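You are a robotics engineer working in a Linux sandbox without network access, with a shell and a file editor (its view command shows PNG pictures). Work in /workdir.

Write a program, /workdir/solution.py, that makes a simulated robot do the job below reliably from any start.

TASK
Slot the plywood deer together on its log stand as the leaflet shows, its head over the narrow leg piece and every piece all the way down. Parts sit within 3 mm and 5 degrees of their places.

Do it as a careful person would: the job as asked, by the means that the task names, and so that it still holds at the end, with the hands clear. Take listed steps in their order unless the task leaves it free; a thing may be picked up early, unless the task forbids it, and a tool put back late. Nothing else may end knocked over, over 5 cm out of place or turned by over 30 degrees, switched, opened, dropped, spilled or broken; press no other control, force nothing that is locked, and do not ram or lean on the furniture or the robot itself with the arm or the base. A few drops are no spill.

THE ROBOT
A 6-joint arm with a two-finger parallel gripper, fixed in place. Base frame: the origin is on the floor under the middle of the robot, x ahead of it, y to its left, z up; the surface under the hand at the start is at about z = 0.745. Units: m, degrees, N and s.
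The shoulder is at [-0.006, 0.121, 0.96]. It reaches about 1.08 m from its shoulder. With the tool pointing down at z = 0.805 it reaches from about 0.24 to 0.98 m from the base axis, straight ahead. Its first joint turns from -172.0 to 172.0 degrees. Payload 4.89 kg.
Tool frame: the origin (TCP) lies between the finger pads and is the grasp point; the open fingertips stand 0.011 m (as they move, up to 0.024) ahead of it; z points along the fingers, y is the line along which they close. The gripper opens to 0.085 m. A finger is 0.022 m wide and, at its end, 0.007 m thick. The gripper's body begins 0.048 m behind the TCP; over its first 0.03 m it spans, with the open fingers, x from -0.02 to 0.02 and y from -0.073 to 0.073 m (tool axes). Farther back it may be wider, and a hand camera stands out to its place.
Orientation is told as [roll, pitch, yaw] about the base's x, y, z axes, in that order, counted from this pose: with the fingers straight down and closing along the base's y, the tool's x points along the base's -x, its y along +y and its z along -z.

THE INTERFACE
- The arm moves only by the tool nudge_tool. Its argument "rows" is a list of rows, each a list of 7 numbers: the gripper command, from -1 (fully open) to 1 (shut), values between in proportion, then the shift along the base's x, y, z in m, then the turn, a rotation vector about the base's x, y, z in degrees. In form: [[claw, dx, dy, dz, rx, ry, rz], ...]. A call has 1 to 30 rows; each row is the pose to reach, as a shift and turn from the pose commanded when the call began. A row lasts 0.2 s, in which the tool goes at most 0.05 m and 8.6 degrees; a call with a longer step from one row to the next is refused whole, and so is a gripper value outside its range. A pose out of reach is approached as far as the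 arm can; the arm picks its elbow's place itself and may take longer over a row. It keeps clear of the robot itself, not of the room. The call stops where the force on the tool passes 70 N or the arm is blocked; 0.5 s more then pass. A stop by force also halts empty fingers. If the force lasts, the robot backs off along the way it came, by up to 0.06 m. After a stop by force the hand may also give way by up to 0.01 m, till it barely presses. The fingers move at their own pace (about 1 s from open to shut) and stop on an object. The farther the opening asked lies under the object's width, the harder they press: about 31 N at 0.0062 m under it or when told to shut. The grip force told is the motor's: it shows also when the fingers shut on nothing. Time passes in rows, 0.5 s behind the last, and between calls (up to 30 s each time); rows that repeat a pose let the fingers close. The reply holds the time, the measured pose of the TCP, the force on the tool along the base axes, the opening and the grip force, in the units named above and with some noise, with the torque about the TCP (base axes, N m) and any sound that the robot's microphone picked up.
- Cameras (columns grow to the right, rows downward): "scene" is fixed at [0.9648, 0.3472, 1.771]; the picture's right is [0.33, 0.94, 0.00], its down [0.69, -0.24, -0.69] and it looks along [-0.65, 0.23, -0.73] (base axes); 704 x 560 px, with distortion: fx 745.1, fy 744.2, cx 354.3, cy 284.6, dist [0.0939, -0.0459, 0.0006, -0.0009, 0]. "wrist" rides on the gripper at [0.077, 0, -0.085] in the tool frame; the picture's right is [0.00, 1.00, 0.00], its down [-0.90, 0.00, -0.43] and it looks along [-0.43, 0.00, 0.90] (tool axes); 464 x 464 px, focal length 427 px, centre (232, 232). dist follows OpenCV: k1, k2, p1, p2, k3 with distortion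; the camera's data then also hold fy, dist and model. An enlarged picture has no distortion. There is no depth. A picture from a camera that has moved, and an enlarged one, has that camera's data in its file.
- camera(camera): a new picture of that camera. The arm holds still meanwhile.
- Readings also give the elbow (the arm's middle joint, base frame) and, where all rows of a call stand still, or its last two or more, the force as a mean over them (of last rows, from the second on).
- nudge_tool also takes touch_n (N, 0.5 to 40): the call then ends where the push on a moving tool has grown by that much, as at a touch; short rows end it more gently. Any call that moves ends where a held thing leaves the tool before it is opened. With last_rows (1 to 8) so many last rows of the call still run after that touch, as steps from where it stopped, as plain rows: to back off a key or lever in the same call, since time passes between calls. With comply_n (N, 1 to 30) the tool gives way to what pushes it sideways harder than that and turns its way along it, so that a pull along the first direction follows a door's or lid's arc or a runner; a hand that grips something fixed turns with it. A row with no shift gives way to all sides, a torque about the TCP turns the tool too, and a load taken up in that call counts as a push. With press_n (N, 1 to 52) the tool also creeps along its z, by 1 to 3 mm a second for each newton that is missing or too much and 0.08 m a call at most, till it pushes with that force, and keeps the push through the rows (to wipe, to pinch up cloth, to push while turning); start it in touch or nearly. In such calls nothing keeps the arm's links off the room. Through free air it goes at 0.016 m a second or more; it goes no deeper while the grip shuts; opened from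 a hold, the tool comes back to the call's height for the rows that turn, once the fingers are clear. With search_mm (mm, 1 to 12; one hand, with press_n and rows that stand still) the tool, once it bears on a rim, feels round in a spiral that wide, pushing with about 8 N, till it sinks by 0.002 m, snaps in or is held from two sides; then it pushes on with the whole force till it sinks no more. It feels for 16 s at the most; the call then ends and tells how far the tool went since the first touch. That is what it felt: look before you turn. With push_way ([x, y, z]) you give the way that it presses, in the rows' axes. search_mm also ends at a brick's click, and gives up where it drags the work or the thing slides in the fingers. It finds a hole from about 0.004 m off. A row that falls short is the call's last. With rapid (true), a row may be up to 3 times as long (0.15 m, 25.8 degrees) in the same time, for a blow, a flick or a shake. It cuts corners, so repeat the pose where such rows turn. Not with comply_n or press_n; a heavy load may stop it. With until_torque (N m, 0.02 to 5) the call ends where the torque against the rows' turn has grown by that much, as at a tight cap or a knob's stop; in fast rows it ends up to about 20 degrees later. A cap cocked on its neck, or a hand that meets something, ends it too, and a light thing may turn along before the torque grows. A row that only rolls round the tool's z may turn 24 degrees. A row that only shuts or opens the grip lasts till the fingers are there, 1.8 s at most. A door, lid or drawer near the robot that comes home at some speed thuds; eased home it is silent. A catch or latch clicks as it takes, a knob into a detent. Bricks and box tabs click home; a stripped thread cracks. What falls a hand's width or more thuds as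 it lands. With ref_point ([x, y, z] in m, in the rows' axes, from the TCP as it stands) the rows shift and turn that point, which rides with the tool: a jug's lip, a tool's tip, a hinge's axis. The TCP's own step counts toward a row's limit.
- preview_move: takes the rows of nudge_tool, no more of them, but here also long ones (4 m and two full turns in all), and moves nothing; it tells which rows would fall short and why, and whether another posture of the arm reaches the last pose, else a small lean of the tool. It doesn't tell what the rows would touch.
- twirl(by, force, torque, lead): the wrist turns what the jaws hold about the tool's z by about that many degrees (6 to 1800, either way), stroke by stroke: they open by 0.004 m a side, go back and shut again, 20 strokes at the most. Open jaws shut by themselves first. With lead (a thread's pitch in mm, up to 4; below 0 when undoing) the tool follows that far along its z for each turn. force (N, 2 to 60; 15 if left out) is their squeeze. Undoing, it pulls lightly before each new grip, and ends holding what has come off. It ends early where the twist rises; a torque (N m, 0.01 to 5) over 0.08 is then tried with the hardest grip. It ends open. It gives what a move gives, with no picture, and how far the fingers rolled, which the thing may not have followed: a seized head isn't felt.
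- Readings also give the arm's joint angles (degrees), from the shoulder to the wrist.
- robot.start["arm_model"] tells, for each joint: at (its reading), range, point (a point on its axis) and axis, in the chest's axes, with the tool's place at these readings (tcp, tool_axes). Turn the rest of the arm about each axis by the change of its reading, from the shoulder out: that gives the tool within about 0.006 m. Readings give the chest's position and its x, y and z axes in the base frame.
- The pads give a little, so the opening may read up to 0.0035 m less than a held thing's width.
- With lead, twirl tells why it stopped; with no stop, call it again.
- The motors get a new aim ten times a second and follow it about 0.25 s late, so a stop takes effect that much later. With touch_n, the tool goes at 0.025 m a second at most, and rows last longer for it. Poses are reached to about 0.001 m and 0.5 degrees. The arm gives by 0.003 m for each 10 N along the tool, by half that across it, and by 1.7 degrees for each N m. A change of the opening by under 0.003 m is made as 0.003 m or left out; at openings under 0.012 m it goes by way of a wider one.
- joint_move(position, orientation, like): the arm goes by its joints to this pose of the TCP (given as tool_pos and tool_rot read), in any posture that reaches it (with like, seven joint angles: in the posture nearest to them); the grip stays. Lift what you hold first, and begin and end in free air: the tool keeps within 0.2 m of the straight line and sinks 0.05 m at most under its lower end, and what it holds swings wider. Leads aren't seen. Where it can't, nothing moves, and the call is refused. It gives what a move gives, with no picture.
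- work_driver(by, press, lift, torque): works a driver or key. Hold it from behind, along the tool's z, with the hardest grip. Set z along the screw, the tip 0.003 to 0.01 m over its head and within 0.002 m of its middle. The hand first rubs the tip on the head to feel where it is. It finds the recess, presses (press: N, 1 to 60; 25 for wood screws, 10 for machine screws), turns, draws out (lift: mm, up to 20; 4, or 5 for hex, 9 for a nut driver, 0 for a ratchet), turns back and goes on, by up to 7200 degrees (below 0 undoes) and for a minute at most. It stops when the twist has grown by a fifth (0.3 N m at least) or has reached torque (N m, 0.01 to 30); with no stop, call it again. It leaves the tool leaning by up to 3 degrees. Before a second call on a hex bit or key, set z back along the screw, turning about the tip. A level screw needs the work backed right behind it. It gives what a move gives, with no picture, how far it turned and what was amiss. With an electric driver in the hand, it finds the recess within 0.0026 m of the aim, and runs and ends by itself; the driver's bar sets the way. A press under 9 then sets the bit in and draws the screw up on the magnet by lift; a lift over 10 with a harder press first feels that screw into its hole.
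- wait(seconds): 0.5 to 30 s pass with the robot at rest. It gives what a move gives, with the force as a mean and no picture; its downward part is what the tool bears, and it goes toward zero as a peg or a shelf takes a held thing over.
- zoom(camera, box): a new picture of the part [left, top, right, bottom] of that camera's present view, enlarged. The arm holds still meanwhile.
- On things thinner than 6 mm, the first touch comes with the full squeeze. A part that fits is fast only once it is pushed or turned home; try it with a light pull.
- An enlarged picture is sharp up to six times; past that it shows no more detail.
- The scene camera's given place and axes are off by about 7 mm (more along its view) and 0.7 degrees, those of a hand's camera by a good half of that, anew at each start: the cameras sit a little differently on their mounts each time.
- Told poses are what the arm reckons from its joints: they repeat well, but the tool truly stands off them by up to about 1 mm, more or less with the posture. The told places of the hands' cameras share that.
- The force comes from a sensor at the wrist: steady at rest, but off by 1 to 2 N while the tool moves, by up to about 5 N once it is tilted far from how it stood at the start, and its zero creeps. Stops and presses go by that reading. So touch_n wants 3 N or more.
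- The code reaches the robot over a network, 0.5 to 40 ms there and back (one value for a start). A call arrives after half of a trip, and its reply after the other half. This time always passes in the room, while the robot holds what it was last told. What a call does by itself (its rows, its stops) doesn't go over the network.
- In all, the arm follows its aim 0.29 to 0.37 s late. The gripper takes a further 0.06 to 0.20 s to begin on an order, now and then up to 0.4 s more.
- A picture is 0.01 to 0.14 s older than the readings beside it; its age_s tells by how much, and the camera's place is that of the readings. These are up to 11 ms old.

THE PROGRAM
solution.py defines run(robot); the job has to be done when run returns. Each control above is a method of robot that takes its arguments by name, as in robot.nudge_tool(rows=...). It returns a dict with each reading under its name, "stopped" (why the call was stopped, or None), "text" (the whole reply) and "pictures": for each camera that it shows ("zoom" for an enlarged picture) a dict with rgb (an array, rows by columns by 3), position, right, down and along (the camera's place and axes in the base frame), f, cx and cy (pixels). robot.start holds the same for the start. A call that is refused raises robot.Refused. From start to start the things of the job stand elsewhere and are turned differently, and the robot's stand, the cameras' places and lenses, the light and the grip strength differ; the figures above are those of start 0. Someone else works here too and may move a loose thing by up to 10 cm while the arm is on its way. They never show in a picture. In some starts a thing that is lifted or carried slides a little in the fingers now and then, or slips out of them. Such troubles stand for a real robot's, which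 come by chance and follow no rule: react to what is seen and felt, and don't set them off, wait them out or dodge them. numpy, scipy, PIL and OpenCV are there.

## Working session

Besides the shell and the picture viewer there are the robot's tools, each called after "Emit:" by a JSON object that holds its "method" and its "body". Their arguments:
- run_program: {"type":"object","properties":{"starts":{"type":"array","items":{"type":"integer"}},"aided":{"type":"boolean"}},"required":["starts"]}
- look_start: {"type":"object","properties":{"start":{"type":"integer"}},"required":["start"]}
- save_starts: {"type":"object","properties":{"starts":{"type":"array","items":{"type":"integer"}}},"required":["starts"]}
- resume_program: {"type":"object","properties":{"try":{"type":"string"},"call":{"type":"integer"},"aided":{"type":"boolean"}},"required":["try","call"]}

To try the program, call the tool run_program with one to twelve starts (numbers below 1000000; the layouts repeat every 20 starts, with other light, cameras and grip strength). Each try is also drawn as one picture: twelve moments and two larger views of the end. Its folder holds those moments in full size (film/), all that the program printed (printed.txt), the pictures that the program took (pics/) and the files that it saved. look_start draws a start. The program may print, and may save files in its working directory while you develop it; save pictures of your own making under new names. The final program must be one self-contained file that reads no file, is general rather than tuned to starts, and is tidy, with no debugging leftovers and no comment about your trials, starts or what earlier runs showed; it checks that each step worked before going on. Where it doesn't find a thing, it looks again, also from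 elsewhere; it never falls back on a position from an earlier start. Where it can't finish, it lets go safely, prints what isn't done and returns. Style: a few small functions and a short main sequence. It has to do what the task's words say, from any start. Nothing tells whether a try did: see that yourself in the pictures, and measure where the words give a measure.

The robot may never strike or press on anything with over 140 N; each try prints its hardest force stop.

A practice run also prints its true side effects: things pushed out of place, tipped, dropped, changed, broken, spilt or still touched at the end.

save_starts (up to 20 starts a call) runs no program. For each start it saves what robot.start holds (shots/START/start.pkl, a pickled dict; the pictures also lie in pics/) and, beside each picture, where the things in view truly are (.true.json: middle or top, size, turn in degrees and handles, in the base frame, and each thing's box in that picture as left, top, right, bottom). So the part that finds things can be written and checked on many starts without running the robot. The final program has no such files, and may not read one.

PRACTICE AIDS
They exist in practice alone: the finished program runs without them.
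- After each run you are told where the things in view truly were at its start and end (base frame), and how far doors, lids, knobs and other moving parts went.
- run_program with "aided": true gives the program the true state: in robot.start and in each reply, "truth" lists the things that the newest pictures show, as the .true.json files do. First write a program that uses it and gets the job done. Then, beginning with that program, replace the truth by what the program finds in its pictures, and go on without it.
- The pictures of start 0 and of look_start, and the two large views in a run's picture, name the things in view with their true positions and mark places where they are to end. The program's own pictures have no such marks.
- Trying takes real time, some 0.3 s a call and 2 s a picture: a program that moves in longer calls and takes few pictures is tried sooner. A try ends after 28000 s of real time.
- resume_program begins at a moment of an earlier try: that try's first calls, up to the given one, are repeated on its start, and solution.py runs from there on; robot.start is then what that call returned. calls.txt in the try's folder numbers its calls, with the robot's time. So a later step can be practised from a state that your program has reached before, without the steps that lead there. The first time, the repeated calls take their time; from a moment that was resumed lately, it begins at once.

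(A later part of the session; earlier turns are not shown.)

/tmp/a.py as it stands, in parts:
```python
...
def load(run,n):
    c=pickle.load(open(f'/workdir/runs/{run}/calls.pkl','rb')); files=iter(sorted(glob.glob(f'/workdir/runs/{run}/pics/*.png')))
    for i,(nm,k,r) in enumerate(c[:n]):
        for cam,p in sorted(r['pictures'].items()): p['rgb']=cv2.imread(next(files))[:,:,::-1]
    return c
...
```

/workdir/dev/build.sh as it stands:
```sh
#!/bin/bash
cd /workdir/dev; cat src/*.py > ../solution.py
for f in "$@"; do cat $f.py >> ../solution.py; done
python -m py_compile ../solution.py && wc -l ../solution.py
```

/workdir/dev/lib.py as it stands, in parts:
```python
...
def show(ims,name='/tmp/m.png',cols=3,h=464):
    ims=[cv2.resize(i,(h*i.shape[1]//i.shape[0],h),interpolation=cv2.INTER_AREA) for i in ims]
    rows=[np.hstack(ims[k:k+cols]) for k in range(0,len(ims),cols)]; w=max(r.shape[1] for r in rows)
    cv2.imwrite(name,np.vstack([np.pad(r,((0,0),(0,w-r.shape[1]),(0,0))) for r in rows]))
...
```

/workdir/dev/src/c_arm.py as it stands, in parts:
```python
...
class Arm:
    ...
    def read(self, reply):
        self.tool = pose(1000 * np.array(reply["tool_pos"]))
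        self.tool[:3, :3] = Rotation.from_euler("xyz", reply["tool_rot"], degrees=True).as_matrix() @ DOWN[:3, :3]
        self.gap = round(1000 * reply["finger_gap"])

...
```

View /workdir/runs/036_start300/film.png

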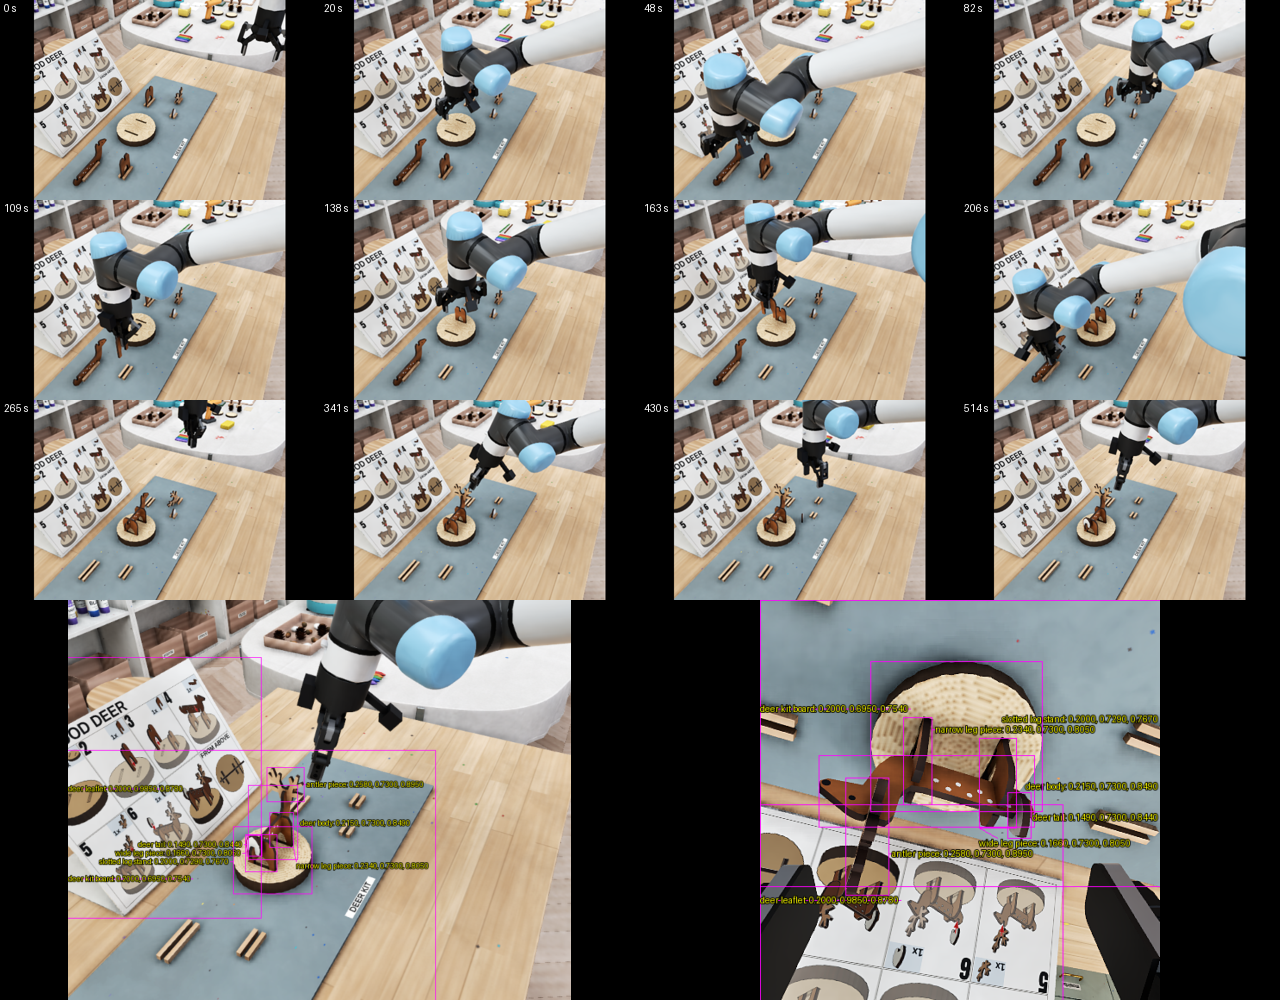

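```bash
cd /workdir && for d in runs/036_*; do echo "== $d"; cat $d/printed.txt; done; ls runs/036_start300 runs/036_start300/film; head -5 runs/036_start300/calls.txt
```

```text
== runs/036_start300
antlers: it slipped out of the fingers
tail: it slipped out of the fingers
== runs/036_start301
== runs/036_start302
== runs/036_start303
== runs/036_start304
== runs/036_start305
== runs/036_start306
narrow leg piece: it slipped out of the fingers
== runs/036_start307
== runs/036_start308
== runs/036_start309
runs/036_start300:
calls.txt
film
film.png
pics
printed.txt
solution.py

runs/036_start300/film:
00_0s.png
01_20s.png
02_48s.png
03_82s.png
04_109s.png
05_138s.png
06_163s.png
07_206s.png
08_265s.png
09_341s.png
10_430s.png
11_514s.png
1 0.0 s camera
2 2.3 s nudge_tool
3 6.5 s nudge_tool
4 6.6 s zoom
5 8.6 s nudge_tool
```

Emit:
{"method": "run_program", "body": {"starts": [310,311,312,313,314,315,316,317,318,319]}}

```text
start 310: the program ran to its end; ended at 432 s after 205 calls; force stops 0; side effects: none; picture: runs/037_start310/film.png
truly, at the start (base frame, m): narrow leg piece middle [0.13, 0.615, 0.793], turned 0.0 degrees; wide leg piece middle [0.47, 0.72, 0.793], turned 0.0 degrees; deer body middle [0.1, 0.72, 0.791], turned 0.0 degrees; antler piece middle [0.535, 0.615, 0.784], turned 0.0 degrees; deer tail middle [0.44, 0.595, 0.773], turned 0.0 degrees
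truly, at the end (base frame, m): narrow leg piece middle [0.095, 0.643, 0.816], turned -81.0 degrees; wide leg piece middle [0.28, 0.755, 0.757], turned -19.0 degrees; deer body middle [0.1, 0.72, 0.791], turned 0.0 degrees; antler piece middle [0.535, 0.615, 0.784], turned 0.0 degrees; deer tail middle [0.44, 0.595, 0.773], turned 0.0 degrees; deer leaflet middle [0.309, 0.937, 0.878], turned 3.0 degrees; deer kit board middle [0.3, 0.645, 0.754], turned 0.0 degrees; slotted log stand middle [0.065, 0.638, 0.773], turned 9.0 degrees
wide leg piece: the arm did not arrive
wide leg piece: it slipped out of the fingers
wide leg piece: it slipped out of the fingers
there is no way to get at the wide leg piece
Not fitted: wide leg piece, body, antlers, tail

start 311: the program ran to its end; ended at 387 s after 178 calls; force stops 0; side effects: none; picture: runs/037_start311/film.png
truly, at the start (base frame, m): narrow leg piece middle [0.18, 0.615, 0.793], turned 0.0 degrees; wide leg piece middle [0.52, 0.72, 0.793], turned 0.0 degrees; deer body middle [0.15, 0.72, 0.791], turned 0.0 degrees; antler piece middle [0.585, 0.615, 0.784], turned 0.0 degrees; deer tail middle [0.49, 0.595, 0.773], turned 0.0 degrees
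truly, at the end (base frame, m): narrow leg piece middle [0.384, 0.68, 0.805], turned 90.0 degrees; wide leg piece middle [0.316, 0.68, 0.805], turned -90.0 degrees; deer body middle [0.365, 0.68, 0.849], turned 0.0 degrees; antler piece middle [0.407, 0.679, 0.895], turned -90.0 degrees; deer tail middle [0.484, 0.623, 0.762], turned 17.0 degrees; slotted log stand middle [0.35, 0.679, 0.767], turned 0.0 degrees; deer kit board middle [0.35, 0.645, 0.754], turned 0.0 degrees; deer leaflet middle [0.376, 0.934, 0.878], turned 2.0 degrees
wide leg piece: it is no longer where it was
tail: it slipped out of the fingers
tail: there is no free way to it
tail: there is no free way to it
there is no way to get at the tail
Not fitted: tail

start 312: the program ran to its end; ended at 408 s after 184 calls; force stops 0; side effects: none; picture: runs/037_start312/film.png
truly, at the start (base frame, m): narrow leg piece middle [0.13, 0.615, 0.793], turned 0.0 degrees; wide leg piece middle [0.47, 0.72, 0.793], turned 0.0 degrees; deer body middle [0.1, 0.72, 0.791], turned 0.0 degrees; antler piece middle [0.535, 0.615, 0.784], turned 0.0 degrees; deer tail middle [0.44, 0.595, 0.773], turned 0.0 degrees; deer kit board middle [0.3, 0.645, 0.754], turned 0.0 degrees; slotted log stand middle [0.3, 0.679, 0.767], turned 0.0 degrees
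truly, at the end (base frame, m): narrow leg piece middle [0.335, 0.681, 0.805], turned -90.0 degrees; wide leg piece middle [0.267, 0.68, 0.805], turned -90.0 degrees; deer body middle [0.315, 0.681, 0.849], turned 0.0 degrees; antler piece middle [0.358, 0.681, 0.895], turned 90.0 degrees; deer tail middle [0.249, 0.681, 0.844], turned 90.0 degrees; slotted log stand middle [0.301, 0.68, 0.767], turned 0.0 degrees; deer kit board middle [0.3, 0.645, 0.754], turned 0.0 degrees; deer leaflet middle [0.23, 0.937, 0.878], turned 0.0 degrees
wide leg piece: it is no longer where it was
body: it slipped out of the fingers

start 313: the program ran to its end; ended at 382 s after 176 calls; force stops 0; side effects: none; picture: runs/037_start313/film.png
truly, at the start (base frame, m): narrow leg piece middle [0.08, 0.665, 0.793], turned 0.0 degrees; wide leg piece middle [0.42, 0.77, 0.793], turned 0.0 degrees; deer body middle [0.05, 0.77, 0.791], turned 0.0 degrees; antler piece middle [0.485, 0.665, 0.784], turned 0.0 degrees; deer tail middle [0.39, 0.645, 0.773], turned 0.0 degrees
truly, at the end (base frame, m): narrow leg piece middle [0.284, 0.73, 0.805], turned 90.0 degrees; wide leg piece middle [0.216, 0.73, 0.805], turned -90.0 degrees; deer body middle [0.265, 0.73, 0.849], turned 0.0 degrees; antler piece middle [0.307, 0.73, 0.895], turned 90.0 degrees; deer tail middle [0.198, 0.73, 0.844], turned 90.0 degrees; slotted log stand middle [0.25, 0.729, 0.767], turned 0.0 degrees; deer kit board middle [0.25, 0.695, 0.754], turned 0.0 degrees; deer leaflet middle [0.226, 0.992, 0.878], turned 1.0 degrees
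tail: it slipped out of the fingers

start 314: the program ran to its end; ended at 340 s after 157 calls; force stops 0; side effects: none; picture: runs/037_start314/film.png
truly, at the start (base frame, m): narrow leg piece middle [0.13, 0.615, 0.793], turned 0.0 degrees; wide leg piece middle [0.47, 0.72, 0.793], turned 0.0 degrees; deer body middle [0.1, 0.72, 0.791], turned 0.0 degrees; antler piece middle [0.535, 0.615, 0.784], turned 0.0 degrees; deer tail middle [0.44, 0.595, 0.773], turned 0.0 degrees
truly, at the end (base frame, m): narrow leg piece middle [0.333, 0.68, 0.805], turned 89.0 degrees; wide leg piece middle [0.265, 0.681, 0.805], turned -91.0 degrees; deer body middle [0.314, 0.68, 0.849], turned -1.0 degrees; antler piece middle [0.356, 0.68, 0.895], turned 89.0 degrees; deer tail middle [0.247, 0.682, 0.845], turned 89.0 degrees; slotted log stand middle [0.299, 0.68, 0.767], turned -1.0 degrees; deer kit board middle [0.3, 0.645, 0.754], turned 0.0 degrees; deer leaflet middle [0.319, 0.937, 0.878], turned 0.0 degrees

start 315: the program ran to its end; ended at 337 s after 155 calls; force stops 0; side effects: none; picture: runs/037_start315/film.png
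truly, at the start (base frame, m): narrow leg piece middle [0.13, 0.715, 0.793], turned 0.0 degrees; wide leg piece middle [0.47, 0.82, 0.793], turned 0.0 degrees; deer body middle [0.1, 0.82, 0.791], turned 0.0 degrees; antler piece middle [0.535, 0.715, 0.784], turned 0.0 degrees; deer tail middle [0.44, 0.695, 0.773], turned 0.0 degrees
truly, at the end (base frame, m): narrow leg piece middle [0.334, 0.78, 0.805], turned -90.0 degrees; wide leg piece middle [0.266, 0.78, 0.805], turned -90.0 degrees; deer body middle [0.314, 0.779, 0.849], turned 0.0 degrees; antler piece middle [0.357, 0.779, 0.895], turned 90.0 degrees; deer tail middle [0.248, 0.78, 0.844], turned -90.0 degrees; slotted log stand middle [0.3, 0.779, 0.767], turned 0.0 degrees; deer kit board middle [0.3, 0.745, 0.754], turned 0.0 degrees; deer leaflet middle [0.336, 1.037, 0.878], turned -2.0 degrees

start 316: the program ran to its end; ended at 320 s after 153 calls; force stops 0; side effects: none; picture: runs/037_start316/film.png
truly, at the start (base frame, m): narrow leg piece middle [0.23, 0.615, 0.793], turned 0.0 degrees; wide leg piece middle [0.57, 0.72, 0.793], turned 0.0 degrees; deer body middle [0.2, 0.72, 0.791], turned 0.0 degrees; antler piece middle [0.635, 0.615, 0.784], turned 0.0 degrees; deer tail middle [0.54, 0.595, 0.773], turned 0.0 degrees
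truly, at the end (base frame, m): narrow leg piece middle [0.435, 0.68, 0.805], turned -90.0 degrees; wide leg piece middle [0.366, 0.68, 0.805], turned 90.0 degrees; deer body middle [0.415, 0.68, 0.849], turned 0.0 degrees; antler piece middle [0.458, 0.68, 0.895], turned 90.0 degrees; deer tail middle [0.349, 0.68, 0.844], turned 90.0 degrees; slotted log stand middle [0.4, 0.679, 0.767], turned 0.0 degrees; deer kit board middle [0.4, 0.645, 0.754], turned 0.0 degrees; deer leaflet middle [0.403, 0.942, 0.878], turned 1.0 degrees

start 317: the program ran to its end; ended at 368 s after 173 calls; force stops 0; side effects: none; picture: runs/037_start317/film.png
truly, at the start (base frame, m): narrow leg piece middle [0.18, 0.615, 0.793], turned 0.0 degrees; wide leg piece middle [0.52, 0.72, 0.793], turned 0.0 degrees; deer body middle [0.15, 0.72, 0.791], turned 0.0 degrees; antler piece middle [0.585, 0.615, 0.784], turned 0.0 degrees; deer tail middle [0.49, 0.595, 0.773], turned 0.0 degrees
truly, at the end (base frame, m): narrow leg piece middle [0.385, 0.681, 0.805], turned 90.0 degrees; wide leg piece middle [0.317, 0.68, 0.805], turned -90.0 degrees; deer body middle [0.366, 0.68, 0.849], turned 1.0 degrees; antler piece middle [0.408, 0.681, 0.895], turned -89.0 degrees; deer tail middle [0.3, 0.68, 0.844], turned -90.0 degrees; slotted log stand middle [0.351, 0.679, 0.767], turned 0.0 degrees; deer kit board middle [0.35, 0.645, 0.754], turned 0.0 degrees; deer leaflet middle [0.405, 0.935, 0.878], turned 0.0 degrees

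start 318: the program ran to its end; ended at 322 s after 151 calls; force stops 0; side effects: none; picture: runs/037_start318/film.png
truly, at the start (base frame, m): narrow leg piece middle [0.13, 0.615, 0.793], turned 0.0 degrees; wide leg piece middle [0.47, 0.72, 0.793], turned 0.0 degrees; deer body middle [0.1, 0.72, 0.791], turned 0.0 degrees; antler piece middle [0.535, 0.615, 0.784], turned 0.0 degrees; deer tail middle [0.44, 0.595, 0.773], turned 0.0 degrees; slotted log stand middle [0.3, 0.679, 0.767], turned 0.0 degrees; deer kit board middle [0.3, 0.645, 0.754], turned 0.0 degrees
truly, at the end (base frame, m): narrow leg piece middle [0.334, 0.68, 0.805], turned 90.0 degrees; wide leg piece middle [0.266, 0.68, 0.805], turned 90.0 degrees; deer body middle [0.315, 0.68, 0.849], turned 0.0 degrees; antler piece middle [0.357, 0.68, 0.895], turned -90.0 degrees; deer tail middle [0.248, 0.681, 0.844], turned 90.0 degrees; slotted log stand middle [0.3, 0.679, 0.767], turned 0.0 degrees; deer kit board middle [0.3, 0.645, 0.754], turned 0.0 degrees; deer leaflet middle [0.327, 0.943, 0.878], turned -1.0 degrees

start 319: the program ran to its end; ended at 333 s after 157 calls; force stops 0; side effects: none; picture: runs/037_start319/film.png
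truly, at the start (base frame, m): narrow leg piece middle [0.13, 0.715, 0.793], turned 0.0 degrees; wide leg piece middle [0.47, 0.82, 0.793], turned 0.0 degrees; deer body middle [0.1, 0.82, 0.791], turned 0.0 degrees; antler piece middle [0.535, 0.715, 0.784], turned 0.0 degrees; deer tail middle [0.44, 0.695, 0.773], turned 0.0 degrees
truly, at the end (base frame, m): narrow leg piece middle [0.335, 0.78, 0.805], turned 91.0 degrees; wide leg piece middle [0.267, 0.779, 0.805], turned 91.0 degrees; deer body middle [0.315, 0.78, 0.849], turned 1.0 degrees; antler piece middle [0.358, 0.78, 0.895], turned 91.0 degrees; deer tail middle [0.249, 0.779, 0.844], turned -88.0 degrees; slotted log stand middle [0.301, 0.779, 0.767], turned 1.0 degrees; deer kit board middle [0.3, 0.745, 0.754], turned 0.0 degrees; deer leaflet middle [0.285, 1.041, 0.878], turned 1.0 degrees
```

View /workdir/runs/037_start310/film.png

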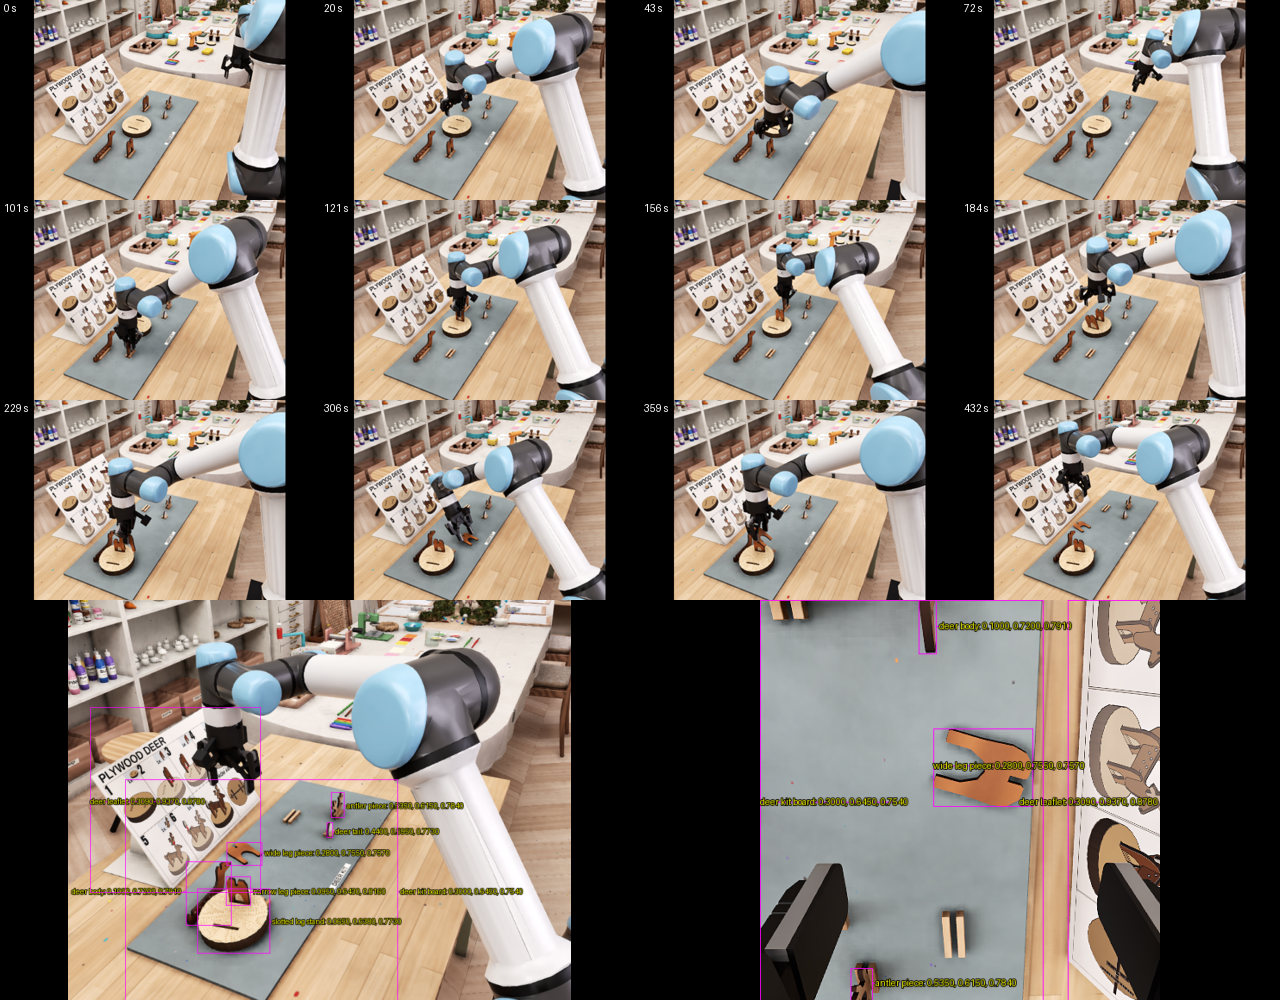

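View /workdir/runs/037_start311/film.png

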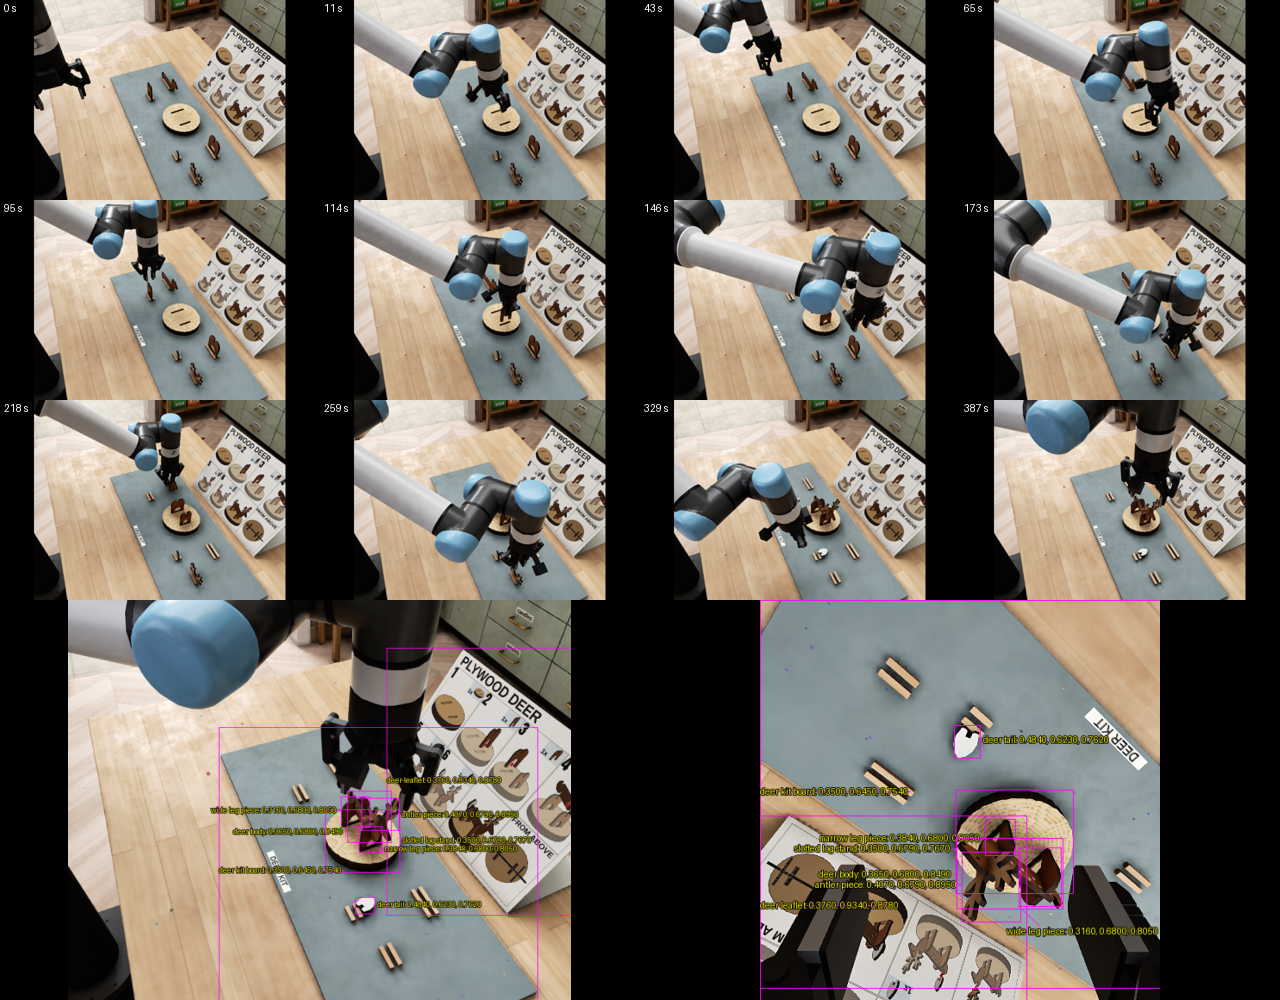

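```bash
cd /workdir; ls dev; cat dev/calls.py; cat dev/lib.py | head -80; cat dev/harness.py; cat dev/drops.py; ls runs/037_start310/pics | wc -l; cat runs/037_start310/calls.txt | awk '{printf "%s:%s:%s  ", $1,$2,substr($4,1,1)}'
```

```text
aided1.py
base.py
build.sh
calls.py
drops.py
final_plain_v1.py
harness.py
lib.py
rect.py
shapes.py
shapes0.py
shapes1.pkl
short.py
src
src_bak1
src_bak2
stats.py
t1.py
t2.py
t3.py
t4.py
t5.py
t6.py
t7.py
t8.py
vis.py
import pickle,sys,numpy as np
c=pickle.load(open(f'/workdir/runs/{sys.argv[1]}/calls.pkl','rb'))
for i in range(int(sys.argv[2]),int(sys.argv[3])+1):
    n,k,r=c[i]
    if n=='nudge_tool': print(i,len(k['rows']),np.round(np.array(k['rows'][-1])*[1,1e3,1e3,1e3,1,1,1],1).tolist(),'T' if 'touch_n' in k else '','->',np.round(np.array(r['tool_pos'])*1e3,1).tolist(),r['tool_rot'],r['ft_force'],round(r['finger_gap']*1e3,1),(r['stopped'] or '')[:20],[x[:60] for x in r if 'reach' in x or 'sound' in x])
    else: print(i,n,k)
import glob,pickle,time,json,sys
exec(''.join(open(f).read() for f in sorted(glob.glob('/workdir/dev/src/*.py'))))
np.set_printoptions(precision=2,suppress=True,linewidth=170)
def vec(T): return np.r_[T[:3,3],turn_of(T)]
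def lv(f,mount=np.eye(4)):
    r=pickle.load(open(f+'.pkl','rb')); v=View(list(r['pictures'].values())[0]); v.r=r; v.camera=v.camera@mount; return v
def overlay(v,parts,others=(),s=1,col=(0,255,0),im=None):
    if im is None: im=cv2.resize(np.clip(v.rgb,0,255).astype(np.uint8)[:,:,::-1],None,fx=s,fy=s,interpolation=cv2.INTER_CUBIC).copy()
    if parts:
      for p in v.edges(list(parts),list(others)+v.blocks)[1]: cv2.circle(im,tuple(int(x) for x in np.round(np.clip((p+.5)*s-.5,-99,9999)*16)),10,col,-1,cv2.LINE_AA,4)
    return im
def calls(run):
    c=pickle.load(open(f'/workdir/runs/{run}/calls.pkl','rb'))
    files=iter(sorted(glob.glob(f'/workdir/runs/{run}/pics/*.png')))
    for i,(n,k,r) in enumerate(c):
        for cam,p in sorted(r['pictures'].items()): p['rgb']=cv2.imread(next(files))[:,:,::-1]
    return c
class Stop(BaseException): pass
class Replay:
    replay=True; Refused=RuntimeError
    def __init__(s,c,until=10**9): s.c,s.i,s.start,s.until=c,0,c[0][2],until
    def __getattr__(s,name):
        def call(**kw):
            s.i+=1
            if s.i>s.until or s.i>=len(s.c): raise Stop()
            assert s.c[s.i][0]==name,(s.i,name,s.c[s.i][0])
            return s.c[s.i][2]
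        return call
def tool_at(c,i):
    while 'tool_pos' not in c[i][2]: i-=1
    a=Arm.__new__(Arm); a.read(c[i][2]); return a.tool
def show(ims,name='/tmp/m.png',cols=3,h=464):
    ims=[cv2.resize(i,(h*i.shape[1]//i.shape[0],h),interpolation=cv2.INTER_AREA) for i in ims]
    rows=[np.hstack(ims[k:k+cols]) for k in range(0,len(ims),cols)]; w=max(r.shape[1] for r in rows)
    cv2.imwrite(name,np.vstack([np.pad(r,((0,0),(0,w-r.shape[1]),(0,0))) for r in rows]))
def inl(v,parts,others=(),s=2,tol=0.32):
    im=overlay(v,[],s=s); pts,pix,ac,seen=v.trace(list(parts),list(others),0.4); p0=v.project(pts); e=np.sum((p0-pix)*ac,1)/v.scale(pts)
    for p,ee,ok in zip(p0,e,seen): cv2.circle(im,tuple(int(x) for x in np.round(((p+.5)*s-.5)*16)),12,(0,255,0) if ok and abs(ee)<tol else (0,255,255) if ok else (255,0,255),-1,cv2.LINE_AA,4)
    return im
BYNAME={p.name:p for p in PIECES}
def states(run): return pickle.load(open(f'/workdir/runs/{run}/states.pkl','rb'))
def job_at(c,st):
    i,name,args,d=st
    j=Job(Replay(c)); j.mount,j.stand,j.board,j.floor=d['mount'],d['stand'],d['board'],d['floor']
    j.loose={BYNAME[k]:f for k,f in d['loose'].items()}; j.fitted=[BYNAME[k] for k in d['fitted']]; j.held=[(BYNAME[k],f) for k,f in d['held'].items()]
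    first=[s for s in states(c[0][1]['run']) if s[1]=='pick'][0][3]['loose']
    j.fixtures=carried(j.board,[LEAFLET])+[(BYNAME[k].holder,f) for k,f in first.items()]
    k=i-1
    while 'tool_pos' not in c[k][2]: k-=1
    j.arm.read(c[k][2]); j.arm.commanded=j.arm.tool
    return j
def view_at(c,i,j):
    k=i
    while 'tool_pos' not in c[k][2]: k-=1
    a=Arm.__new__(Arm); a.read(c[k][2])
    v=View(c[i][2]['pictures']['zoom'],carried(a.tool,hand(a.gap)[:7])); v.camera=v.camera@j.mount; return v
def zooms(c,i,n): 
    "indices of n zooms before (n<0) or from (n>0) call i"
    z=[k for k in range(len(c)) if c[k][0]=='zoom']
    return [k for k in z if k<i][n:] if n<0 else [k for k in z if k>=i][:n]
_calls=calls
def calls(run):
    c=_calls(run); c[0][1]['run']=run; return c
EYE=ORIGIN


# ======== dev harness ========
import pickle as _pk, time as _tm, traceback as _tb, sys as _sys
_run, _fit, _LOG, _T, _MAX = run, fit, [], {}, 450
_W, _STATES = {}, []
def _v(T): return '(' + ' '.join(f'{x:.1f}' for x in np.r_[T[:3, 3], turn_of(T)]).replace('-0.0', '0').replace('.0 ', ' ') + ')'
def note(*a): _LOG.append(' '.join(str(x) for x in a))
class _Rec:
    def __init__(s, robot): s.r, s.start, s.Refused, s.calls = robot, robot.start, robot.Refused, [('start', {}, robot.start)]
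    def __getattr__(s, name):
        def call(**kw):
            if len(s.calls) > _MAX: raise RuntimeError('too many calls')
            if name == 'nudge_tool': kw = _meddle(s, kw)
            t0 = _tm.time(); rep = getattr(s.r, name)(**kw); _W[name + kw.get('camera', '')] = round(_W.get(name + kw.get('camera', ''), 0) + _tm.time() - t0, 1); s.calls.append((name, kw, dict(rep)))
            if rep.get('stopped') and 'as much as' not in rep['stopped']: note('  STOP', len(s.calls) - 1, rep['stopped'][:90])
            for t in rep.get('truth') or []: _T[t['name']] = t
            return rep
        return call
def _meddle(rec, kw): return kw
def _wrap(name):
    f = getattr(Job, name)
    def g(self, *a, **k):
        note(f'[{len(self.robot.calls)}]', name, *[x.name for x in a if isinstance(x, Piece)])
        if name in ('inspect', 'find_fallen', 'pick', 'put', 'shove'):
            def nm(q): return q.name if isinstance(q, Piece) else q
            _STATES.append((len(self.robot.calls), name, [nm(x) for x in a if not isinstance(x, list)][:2], dict(mount=self.mount, stand=self.stand, board=self.board, floor=self.floor, holders=[f for _, f in self.fixtures[1:]], **{w: {q.name: f for q, f in dict(getattr(self, w)).items()} for w in ('loose', 'held')}, fitted={q.name: None for q in self.fitted})))
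        return f(self, *a, **k)
    setattr(Job, name, g)
for _n in 'find_stand watch_deer calibrate inspect survey find_fallen push_home shove pick measure_hold put check find_again'.split(): _wrap(_n)
_grip = Job.choose_grip
def _choose(self, piece):
    g = _grip(self, piece); g[0] is not None and note('    grip', [k for k, x in enumerate(piece.grips) if x[0] is g[0]], g[1], _v(self.loose[piece] @ g[0])); return g
Job.choose_grip = _choose
_free_hand = Job.free_hand
def _fh(self): note(f'[{len(self.robot.calls)}] TROUBLE', _sys.exc_info()[1]); _free_hand(self)
Job.free_hand = _fh
_last = []
def fit(parts, frame, slack, views, *a, **k):
    r = _fit(parts, frame, slack, views, *a, **k)
    key = (len(_LOG), (tuple(id(v) for v in views), tuple(slack)), tuple(id(p) for p, _ in parts))
    line = f"    fit {getattr(parts[-1][0], 'name', 'log')[:6]}x{len(parts)} v{len(views)} {r[1]:.2f} {_v(r[0] @ (parts[0][1] if len(parts) == 1 and parts[0] is not LOG else np.eye(4)))} d{_v(inv(frame) @ r[0])}"
    if _last and _last[0] == key:
        if r[1] > _last[1]: _LOG[-1] = line + '*'; _last[1] = r[1]
    else:
        _LOG.append(line); _last[:] = [(len(_LOG), key[1], key[2]), r[1]]
    return r
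def run(robot):
    rec = _Rec(robot); t = _tm.process_time()
    try: _run(rec)
    except Exception: print(_tb.format_exc()[-330:])
    print('cpu', round(_tm.process_time() - t), 'calls', len(rec.calls)); note(_W)
    _pk.dump(_STATES, open('states.pkl', 'wb'))
    open('log.txt', 'w').write('\n'.join(_LOG) + '\n')
    if type(robot).__name__ != 'Replay': _pk.dump([(n, k, {**r, 'pictures': {c: {**p, 'rgb': None} for c, p in r.get('pictures', {}).items()}}) for n, k, r in rec.calls], open('calls.pkl', 'wb'))


# ======== dev: forced drops ========
_MAX = 520
_JOB, _PLAN, _send, _init = [], {}, Arm.send, Job.__init__
def _job_init(self, robot):
    _init(self, robot); _JOB.append(self)
    rng = np.random.default_rng(int(abs(self.cameras['scene'].rgb.sum())) % 2 ** 31)
    for k in rng.choice(5, 3, replace=False): _PLAN[PIECES[k]] = int(rng.integers(10, 40))
Job.__init__ = _job_init
def _drop_send(self, frames, **options):
    piece = _JOB[0].held[0][0] if _JOB and self.holding and _JOB[0].held else None
    if piece in _PLAN and not options:
        n = _PLAN[piece]; _PLAN[piece] -= len(frames)
        if n < len(frames):
            del _PLAN[piece]
            rows = [[1 if k < n else 0.72, *(f - self.commanded)[:3, 3] / 1000, *turn_of(f @ inv(self.commanded))] for k, f in enumerate(frames[:n + 2])]
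            self.read(self.robot.nudge_tool(rows=np.array(rows).tolist())); self.commanded, self.holding, self.gap = self.tool, 0, 0
            note('  DROP', piece.name, _v(self.tool))
            raise Trouble('drop')
    return _send(self, frames, **options)
Arm.send = _drop_send
144
1:0.0:c  2:1.8:n  3:6.2:n  4:6.2:z  5:8.3:n  6:8.3:z  7:11.5:n  8:11.5:z  9:14.9:n  10:14.9:z  11:19.8:n  12:22.2:n  13:22.2:z  14:26.3:n  15:26.3:z  16:31.3:n  17:31.3:z  18:35.7:n  19:35.7:z  20:38.4:n  21:38.4:z  22:42.8:n  23:42.8:z  24:46.7:n  25:46.7:z  26:51.2:n  27:51.2:z  28:57.4:n  29:57.4:z  30:61.8:n  31:61.8:z  32:64.7:n  33:64.7:z  34:69.2:n  35:69.2:z  36:71.8:n  37:71.9:z  38:76.3:n  39:76.3:z  40:78.7:n  41:78.7:z  42:83.1:n  43:83.1:z  44:88.4:n  45:93.2:n  46:94.4:n  47:95.4:n  48:95.4:z  49:96.5:n  50:100.8:n  51:103.0:n  52:105.0:n  53:107.0:n  54:111.8:n  55:113.3:n  56:113.3:z  57:113.4:z  58:115.7:n  59:115.7:z  60:115.7:z  61:118.3:n  62:121.3:n  63:123.2:n  64:125.2:n  65:127.3:n  66:130.1:n  67:130.1:z  68:134.5:n  69:134.5:z  70:138.9:n  71:143.9:n  72:147.2:n  73:148.2:n  74:148.2:z  75:149.3:n  76:153.8:n  77:156.2:n  78:158.2:n  79:160.2:n  80:165.0:n  81:166.6:n  82:166.6:z  83:166.6:z  84:169.5:n  85:170.6:n  86:172.8:n  87:174.8:n  88:177.0:n  89:179.8:n  90:179.8:z  91:184.3:n  92:184.3:z  93:185.9:n  94:185.9:z  95:190.4:n  96:190.4:z  97:194.5:n  98:197.3:n  99:197.3:z  100:198.4:n  101:202.8:n  102:205.2:n  103:206.8:n  104:208.4:n  105:209.8:n  106:211.3:n  107:212.5:n  108:213.6:n  109:214.9:n  110:216.0:n  111:218.0:n  112:219.4:n  113:219.5:z  114:221.2:n  115:223.6:n  116:223.6:z  117:227.2:n  118:227.2:z  119:229.4:n  120:229.4:z  121:233.2:n  122:235.4:n  123:237.4:n  124:240.2:n  125:243.1:n  126:243.1:z  127:247.5:n  128:247.5:z  129:251.4:n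  130:251.4:z  131:255.4:n  132:255.4:z  133:259.7:n  134:259.7:z  135:261.9:n  136:261.9:z  137:266.1:n  138:266.1:z  139:270.4:n  140:270.4:z  141:289.3:n  142:294.2:n  143:295.6:n  144:297.0:n  145:297.0:z  146:298.0:n  147:301.4:n  148:303.6:n  149:305.6:n  150:307.6:n  151:312.4:n  152:315.4:n  153:317.2:n  154:317.2:z  155:319.1:n  156:324.0:n  157:326.0:n  158:326.0:z  159:329.6:n  160:329.6:z  161:334.8:n  162:336.0:n  163:336.0:z  164:341.4:n  165:342.8:n  166:342.8:z  167:346.2:n  168:346.3:z  169:351.5:n  170:352.5:n  171:352.5:z  172:356.9:n  173:356.9:z  174:359.4:n  175:359.4:z  176:362.5:n  177:362.5:z  178:366.2:n  179:366.2:z  180:368.7:n  181:368.7:z  182:372.1:n  183:372.1:z  184:374.2:n  185:376.6:n  186:378.6:n  187:381.4:n  188:384.0:n  189:384.0:z  190:388.5:n  191:388.5:z  192:392.2:n  193:392.2:z  194:396.3:n  195:396.3:z  196:400.6:n  197:400.6:z  198:402.7:n  199:402.7:z  200:406.9:n  201:407.0:z  202:411.2:n  203:411.2:z  204:430.0:n  205:432.0:n  
```

```bash
cd /workdir && cp -r dev/src dev/src_bak3 && dev/build.sh harness
```

```text
1201 ../solution.py
```

Emit:
{"method": "run_program", "body": {"starts": [310,311,312]}}

```text
start 310: the program ran to its end; ended at 267 s after 117 calls; force stops 0; side effects: none; picture: runs/038_start310/film.png
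truly, at the start (base frame, m): narrow leg piece middle [0.13, 0.615, 0.793], turned 0.0 degrees; wide leg piece middle [0.47, 0.72, 0.793], turned 0.0 degrees; deer body middle [0.1, 0.72, 0.791], turned 0.0 degrees; antler piece middle [0.535, 0.615, 0.784], turned 0.0 degrees; deer tail middle [0.44, 0.595, 0.773], turned 0.0 degrees
truly, at the end (base frame, m): narrow leg piece middle [0.334, 0.68, 0.805], turned -90.0 degrees; wide leg piece middle [0.413, 0.663, 0.757], turned -3.0 degrees; deer body middle [0.1, 0.72, 0.791], turned 0.0 degrees; antler piece middle [0.535, 0.615, 0.784], turned 0.0 degrees; deer tail middle [0.44, 0.595, 0.773], turned 0.0 degrees; slotted log stand middle [0.3, 0.679, 0.767], turned 0.0 degrees; deer kit board middle [0.3, 0.645, 0.754], turned 0.0 degrees; deer leaflet middle [0.309, 0.937, 0.878], turned 3.0 degrees
wide leg piece: it slipped out of the fingers
wide leg piece: it is no longer where it was
there is no way to get at the wide leg piece
Not fitted: wide leg piece, body, antlers, tail
cpu 50 calls 118

start 311: the program ran to its end; ended at 332 s after 161 calls; force stops 0; side effects: none; picture: runs/038_start311/film.png
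truly, at the start (base frame, m): narrow leg piece middle [0.18, 0.615, 0.793], turned 0.0 degrees; wide leg piece middle [0.52, 0.72, 0.793], turned 0.0 degrees; deer body middle [0.15, 0.72, 0.791], turned 0.0 degrees; antler piece middle [0.585, 0.615, 0.784], turned 0.0 degrees; deer tail middle [0.49, 0.595, 0.773], turned 0.0 degrees
truly, at the end (base frame, m): narrow leg piece middle [0.384, 0.68, 0.805], turned 90.0 degrees; wide leg piece middle [0.316, 0.68, 0.805], turned -90.0 degrees; deer body middle [0.365, 0.68, 0.849], turned 0.0 degrees; antler piece middle [0.407, 0.68, 0.895], turned -90.0 degrees; deer tail middle [0.298, 0.68, 0.845], turned 90.0 degrees; slotted log stand middle [0.35, 0.679, 0.767], turned 0.0 degrees; deer kit board middle [0.35, 0.645, 0.754], turned 0.0 degrees; deer leaflet middle [0.376, 0.934, 0.878], turned 2.0 degrees
cpu 32 calls 162

start 312: the program ran to its end; ended at 332 s after 159 calls; force stops 0; side effects: none; picture: runs/038_start312/film.png
truly, at the start (base frame, m): narrow leg piece middle [0.13, 0.615, 0.793], turned 0.0 degrees; wide leg piece middle [0.47, 0.72, 0.793], turned 0.0 degrees; deer body middle [0.1, 0.72, 0.791], turned 0.0 degrees; antler piece middle [0.535, 0.615, 0.784], turned 0.0 degrees; deer tail middle [0.44, 0.595, 0.773], turned 0.0 degrees; deer kit board middle [0.3, 0.645, 0.754], turned 0.0 degrees; slotted log stand middle [0.3, 0.679, 0.767], turned 0.0 degrees
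truly, at the end (base frame, m): narrow leg piece middle [0.333, 0.682, 0.805], turned 90.0 degrees; wide leg piece middle [0.264, 0.682, 0.805], turned 90.0 degrees; deer body middle [0.313, 0.682, 0.849], turned 0.0 degrees; antler piece middle [0.356, 0.682, 0.895], turned 90.0 degrees; deer tail middle [0.247, 0.683, 0.844], turned 90.0 degrees; slotted log stand middle [0.298, 0.681, 0.767], turned 0.0 degrees; deer kit board middle [0.3, 0.645, 0.754], turned 0.0 degrees; deer leaflet middle [0.23, 0.937, 0.878], turned 0.0 degrees
cpu 33 calls 160
```

```bash
cd /workdir && ls runs/037_start310/pics | grep png | tr '\n' ' '; echo; cat runs/037_start310/pics/$(ls runs/037_start310/pics | grep json | sed -n 30p); echo; grep -n "wide" runs/038_start310/log.txt | head -5; awk '/pick wide/{f=1} f' runs/038_start310/log.txt | cut -c1-150
```

```text
000_scene.png 000_wrist.png 001_scene.png 005_zoom.png 007_zoom.png 010_zoom.png 012_zoom.png 016_zoom.png 019_zoom.png 021_zoom.png 024_zoom.png 026_zoom.png 029_zoom.png 031_zoom.png 034_zoom.png 037_zoom.png 039_zoom.png 042_zoom.png 044_zoom.png 047_zoom.png 049_zoom.png 052_zoom.png 054_zoom.png 061_zoom.png 072_zoom.png 073_zoom.png 075_zoom.png 076_zoom.png 085_zoom.png 087_zoom.png 094_zoom.png 104_zoom.png 105_zoom.png 113_zoom.png 116_zoom.png 118_zoom.png 120_zoom.png 124_zoom.png 140_zoom.png 143_zoom.png 145_zoom.png 148_zoom.png 155_zoom.png 157_zoom.png 159_zoom.png 161_zoom.png 164_zoom.png 166_zoom.png 168_zoom.png 170_zoom.png 176_zoom.png 186_zoom.png 191_zoom.png 193_zoom.png 196_zoom.png 200_zoom.png 202_zoom.png 205_zoom.png 207_zoom.png 210_zoom.png 212_zoom.png 214_zoom.png 216_zoom.png 218_zoom.png 225_zoom.png 227_zoom.png 229_zoom.png 231_zoom.png 234_zoom.png 236_zoom.png 238_zoom.png 240_zoom.png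 
{"position": [0.1572, 0.5664, 1.0084], "right": [-0.6255, 0.7802, 0.0022], "down": [0.595, 0.4752, 0.6482], "along": [0.5046, 0.4069, -0.7615], "f": 597.4, "cx": 224.3, "cy": 232.0, "age_s": 0.037}
13:    fit wide lx1 v2 0.10 (46.8 720.5 753 1.5 -3 179.4) d(3.2 0 -0.5 -1.8 -1.1 9.4)*
19:    fit wide lx1 v2 0.65 (469.1 720.5 754 0.6 -0.3 0.0) d(-0.8 0.5 0.5 0.6 -0.3 0.0)
20:[32] inspect wide leg piece
21:    fit wide lx1 v2 0.92 (469.1 719.8 753.5 0.2 0.2 0) d(0 -0.7 -0.5 -0.4 0.5 -0.1)
44:[67] pick wide leg piece
[67] pick wide leg piece
    fit wide lx1 v1 0.91 (469.1 719.9 753.5 0.4 0.2 -0.1) d(0 0 0 0.2 0 0)
[73] push_home
[73] put wide leg piece
  STOP 74 stopped in row 6: the held thing left the tool; the commanded pose is now the measured one
[75] TROUBLE it slipped out of the fingers
[77] find_again wide leg piece
[77] inspect wide leg piece
    fit wide lx1 v2 0.07 (469.1 717.3 752.6 1.9 0.6 -0.1) d(0.1 -2.4 -0.9 1.7 0.4 -0.1)
[82] find_fallen wide leg piece
    fit wide lx1 v3 0.82 (469.3 717.3 768.2 98.6 -0.4 0.1) d(-0.9 -22.5 6.6 -20.5 -1.8 -7.0)*
    grip [117] 54 (469.1 688.4 784.1 -101.6 101.8 40.2)
[94] pick wide leg piece
    fit wide lx1 v1 0.08 (469.6 717.7 768.2 98.5 -0.5 0.1) d(0.2 0.4 0 0 0 0)
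[98] TROUBLE it is no longer where it was
[100] find_again wide leg piece
[100] inspect wide leg piece
    fit wide lx1 v2 0.07 (468.1 718.3 764.6 96.8 0.9 -0.2) d(-1.2 -3.7 -0.5 -1.8 0.6 -1.1)
[104] find_fallen wide leg piece
    fit wide lx1 v3 0.91 (413.8 701.6 756.8 90.2 -2.6 -2.6) d(3.5 2.4 -1.6 0.2 -3.3 0)
[116] shove wide leg piece
[116] TROUBLE there is no way to get at the wide leg piece
{'camerascene': 1.9, 'nudge_tool': 215.8, 'zoomwrist': 47.5, 'zoomscene': 1.2}
```

```bash
cd /workdir && python - <<'E'
exec(open('dev/lib.py').read())
fs=sorted(glob.glob('runs/037_start310/pics/*zoom.png'))
sel=[f for f in fs if 94<=int(f.split('/')[-1][:3])<=148]
ims=[]
for f in sel:
    im=cv2.imread(f); j=json.load(open(f[:-3]+'json')); cv2.putText(im,f.split('/')[-1][:3]+' '+str(np.round(np.array(j['position'])*1000).astype(int)),(5,20),0,0.6,(0,0,255),2); ims.append(im)
show(ims,'/tmp/m.png',4,360)
E
```

```text
(no output)
```

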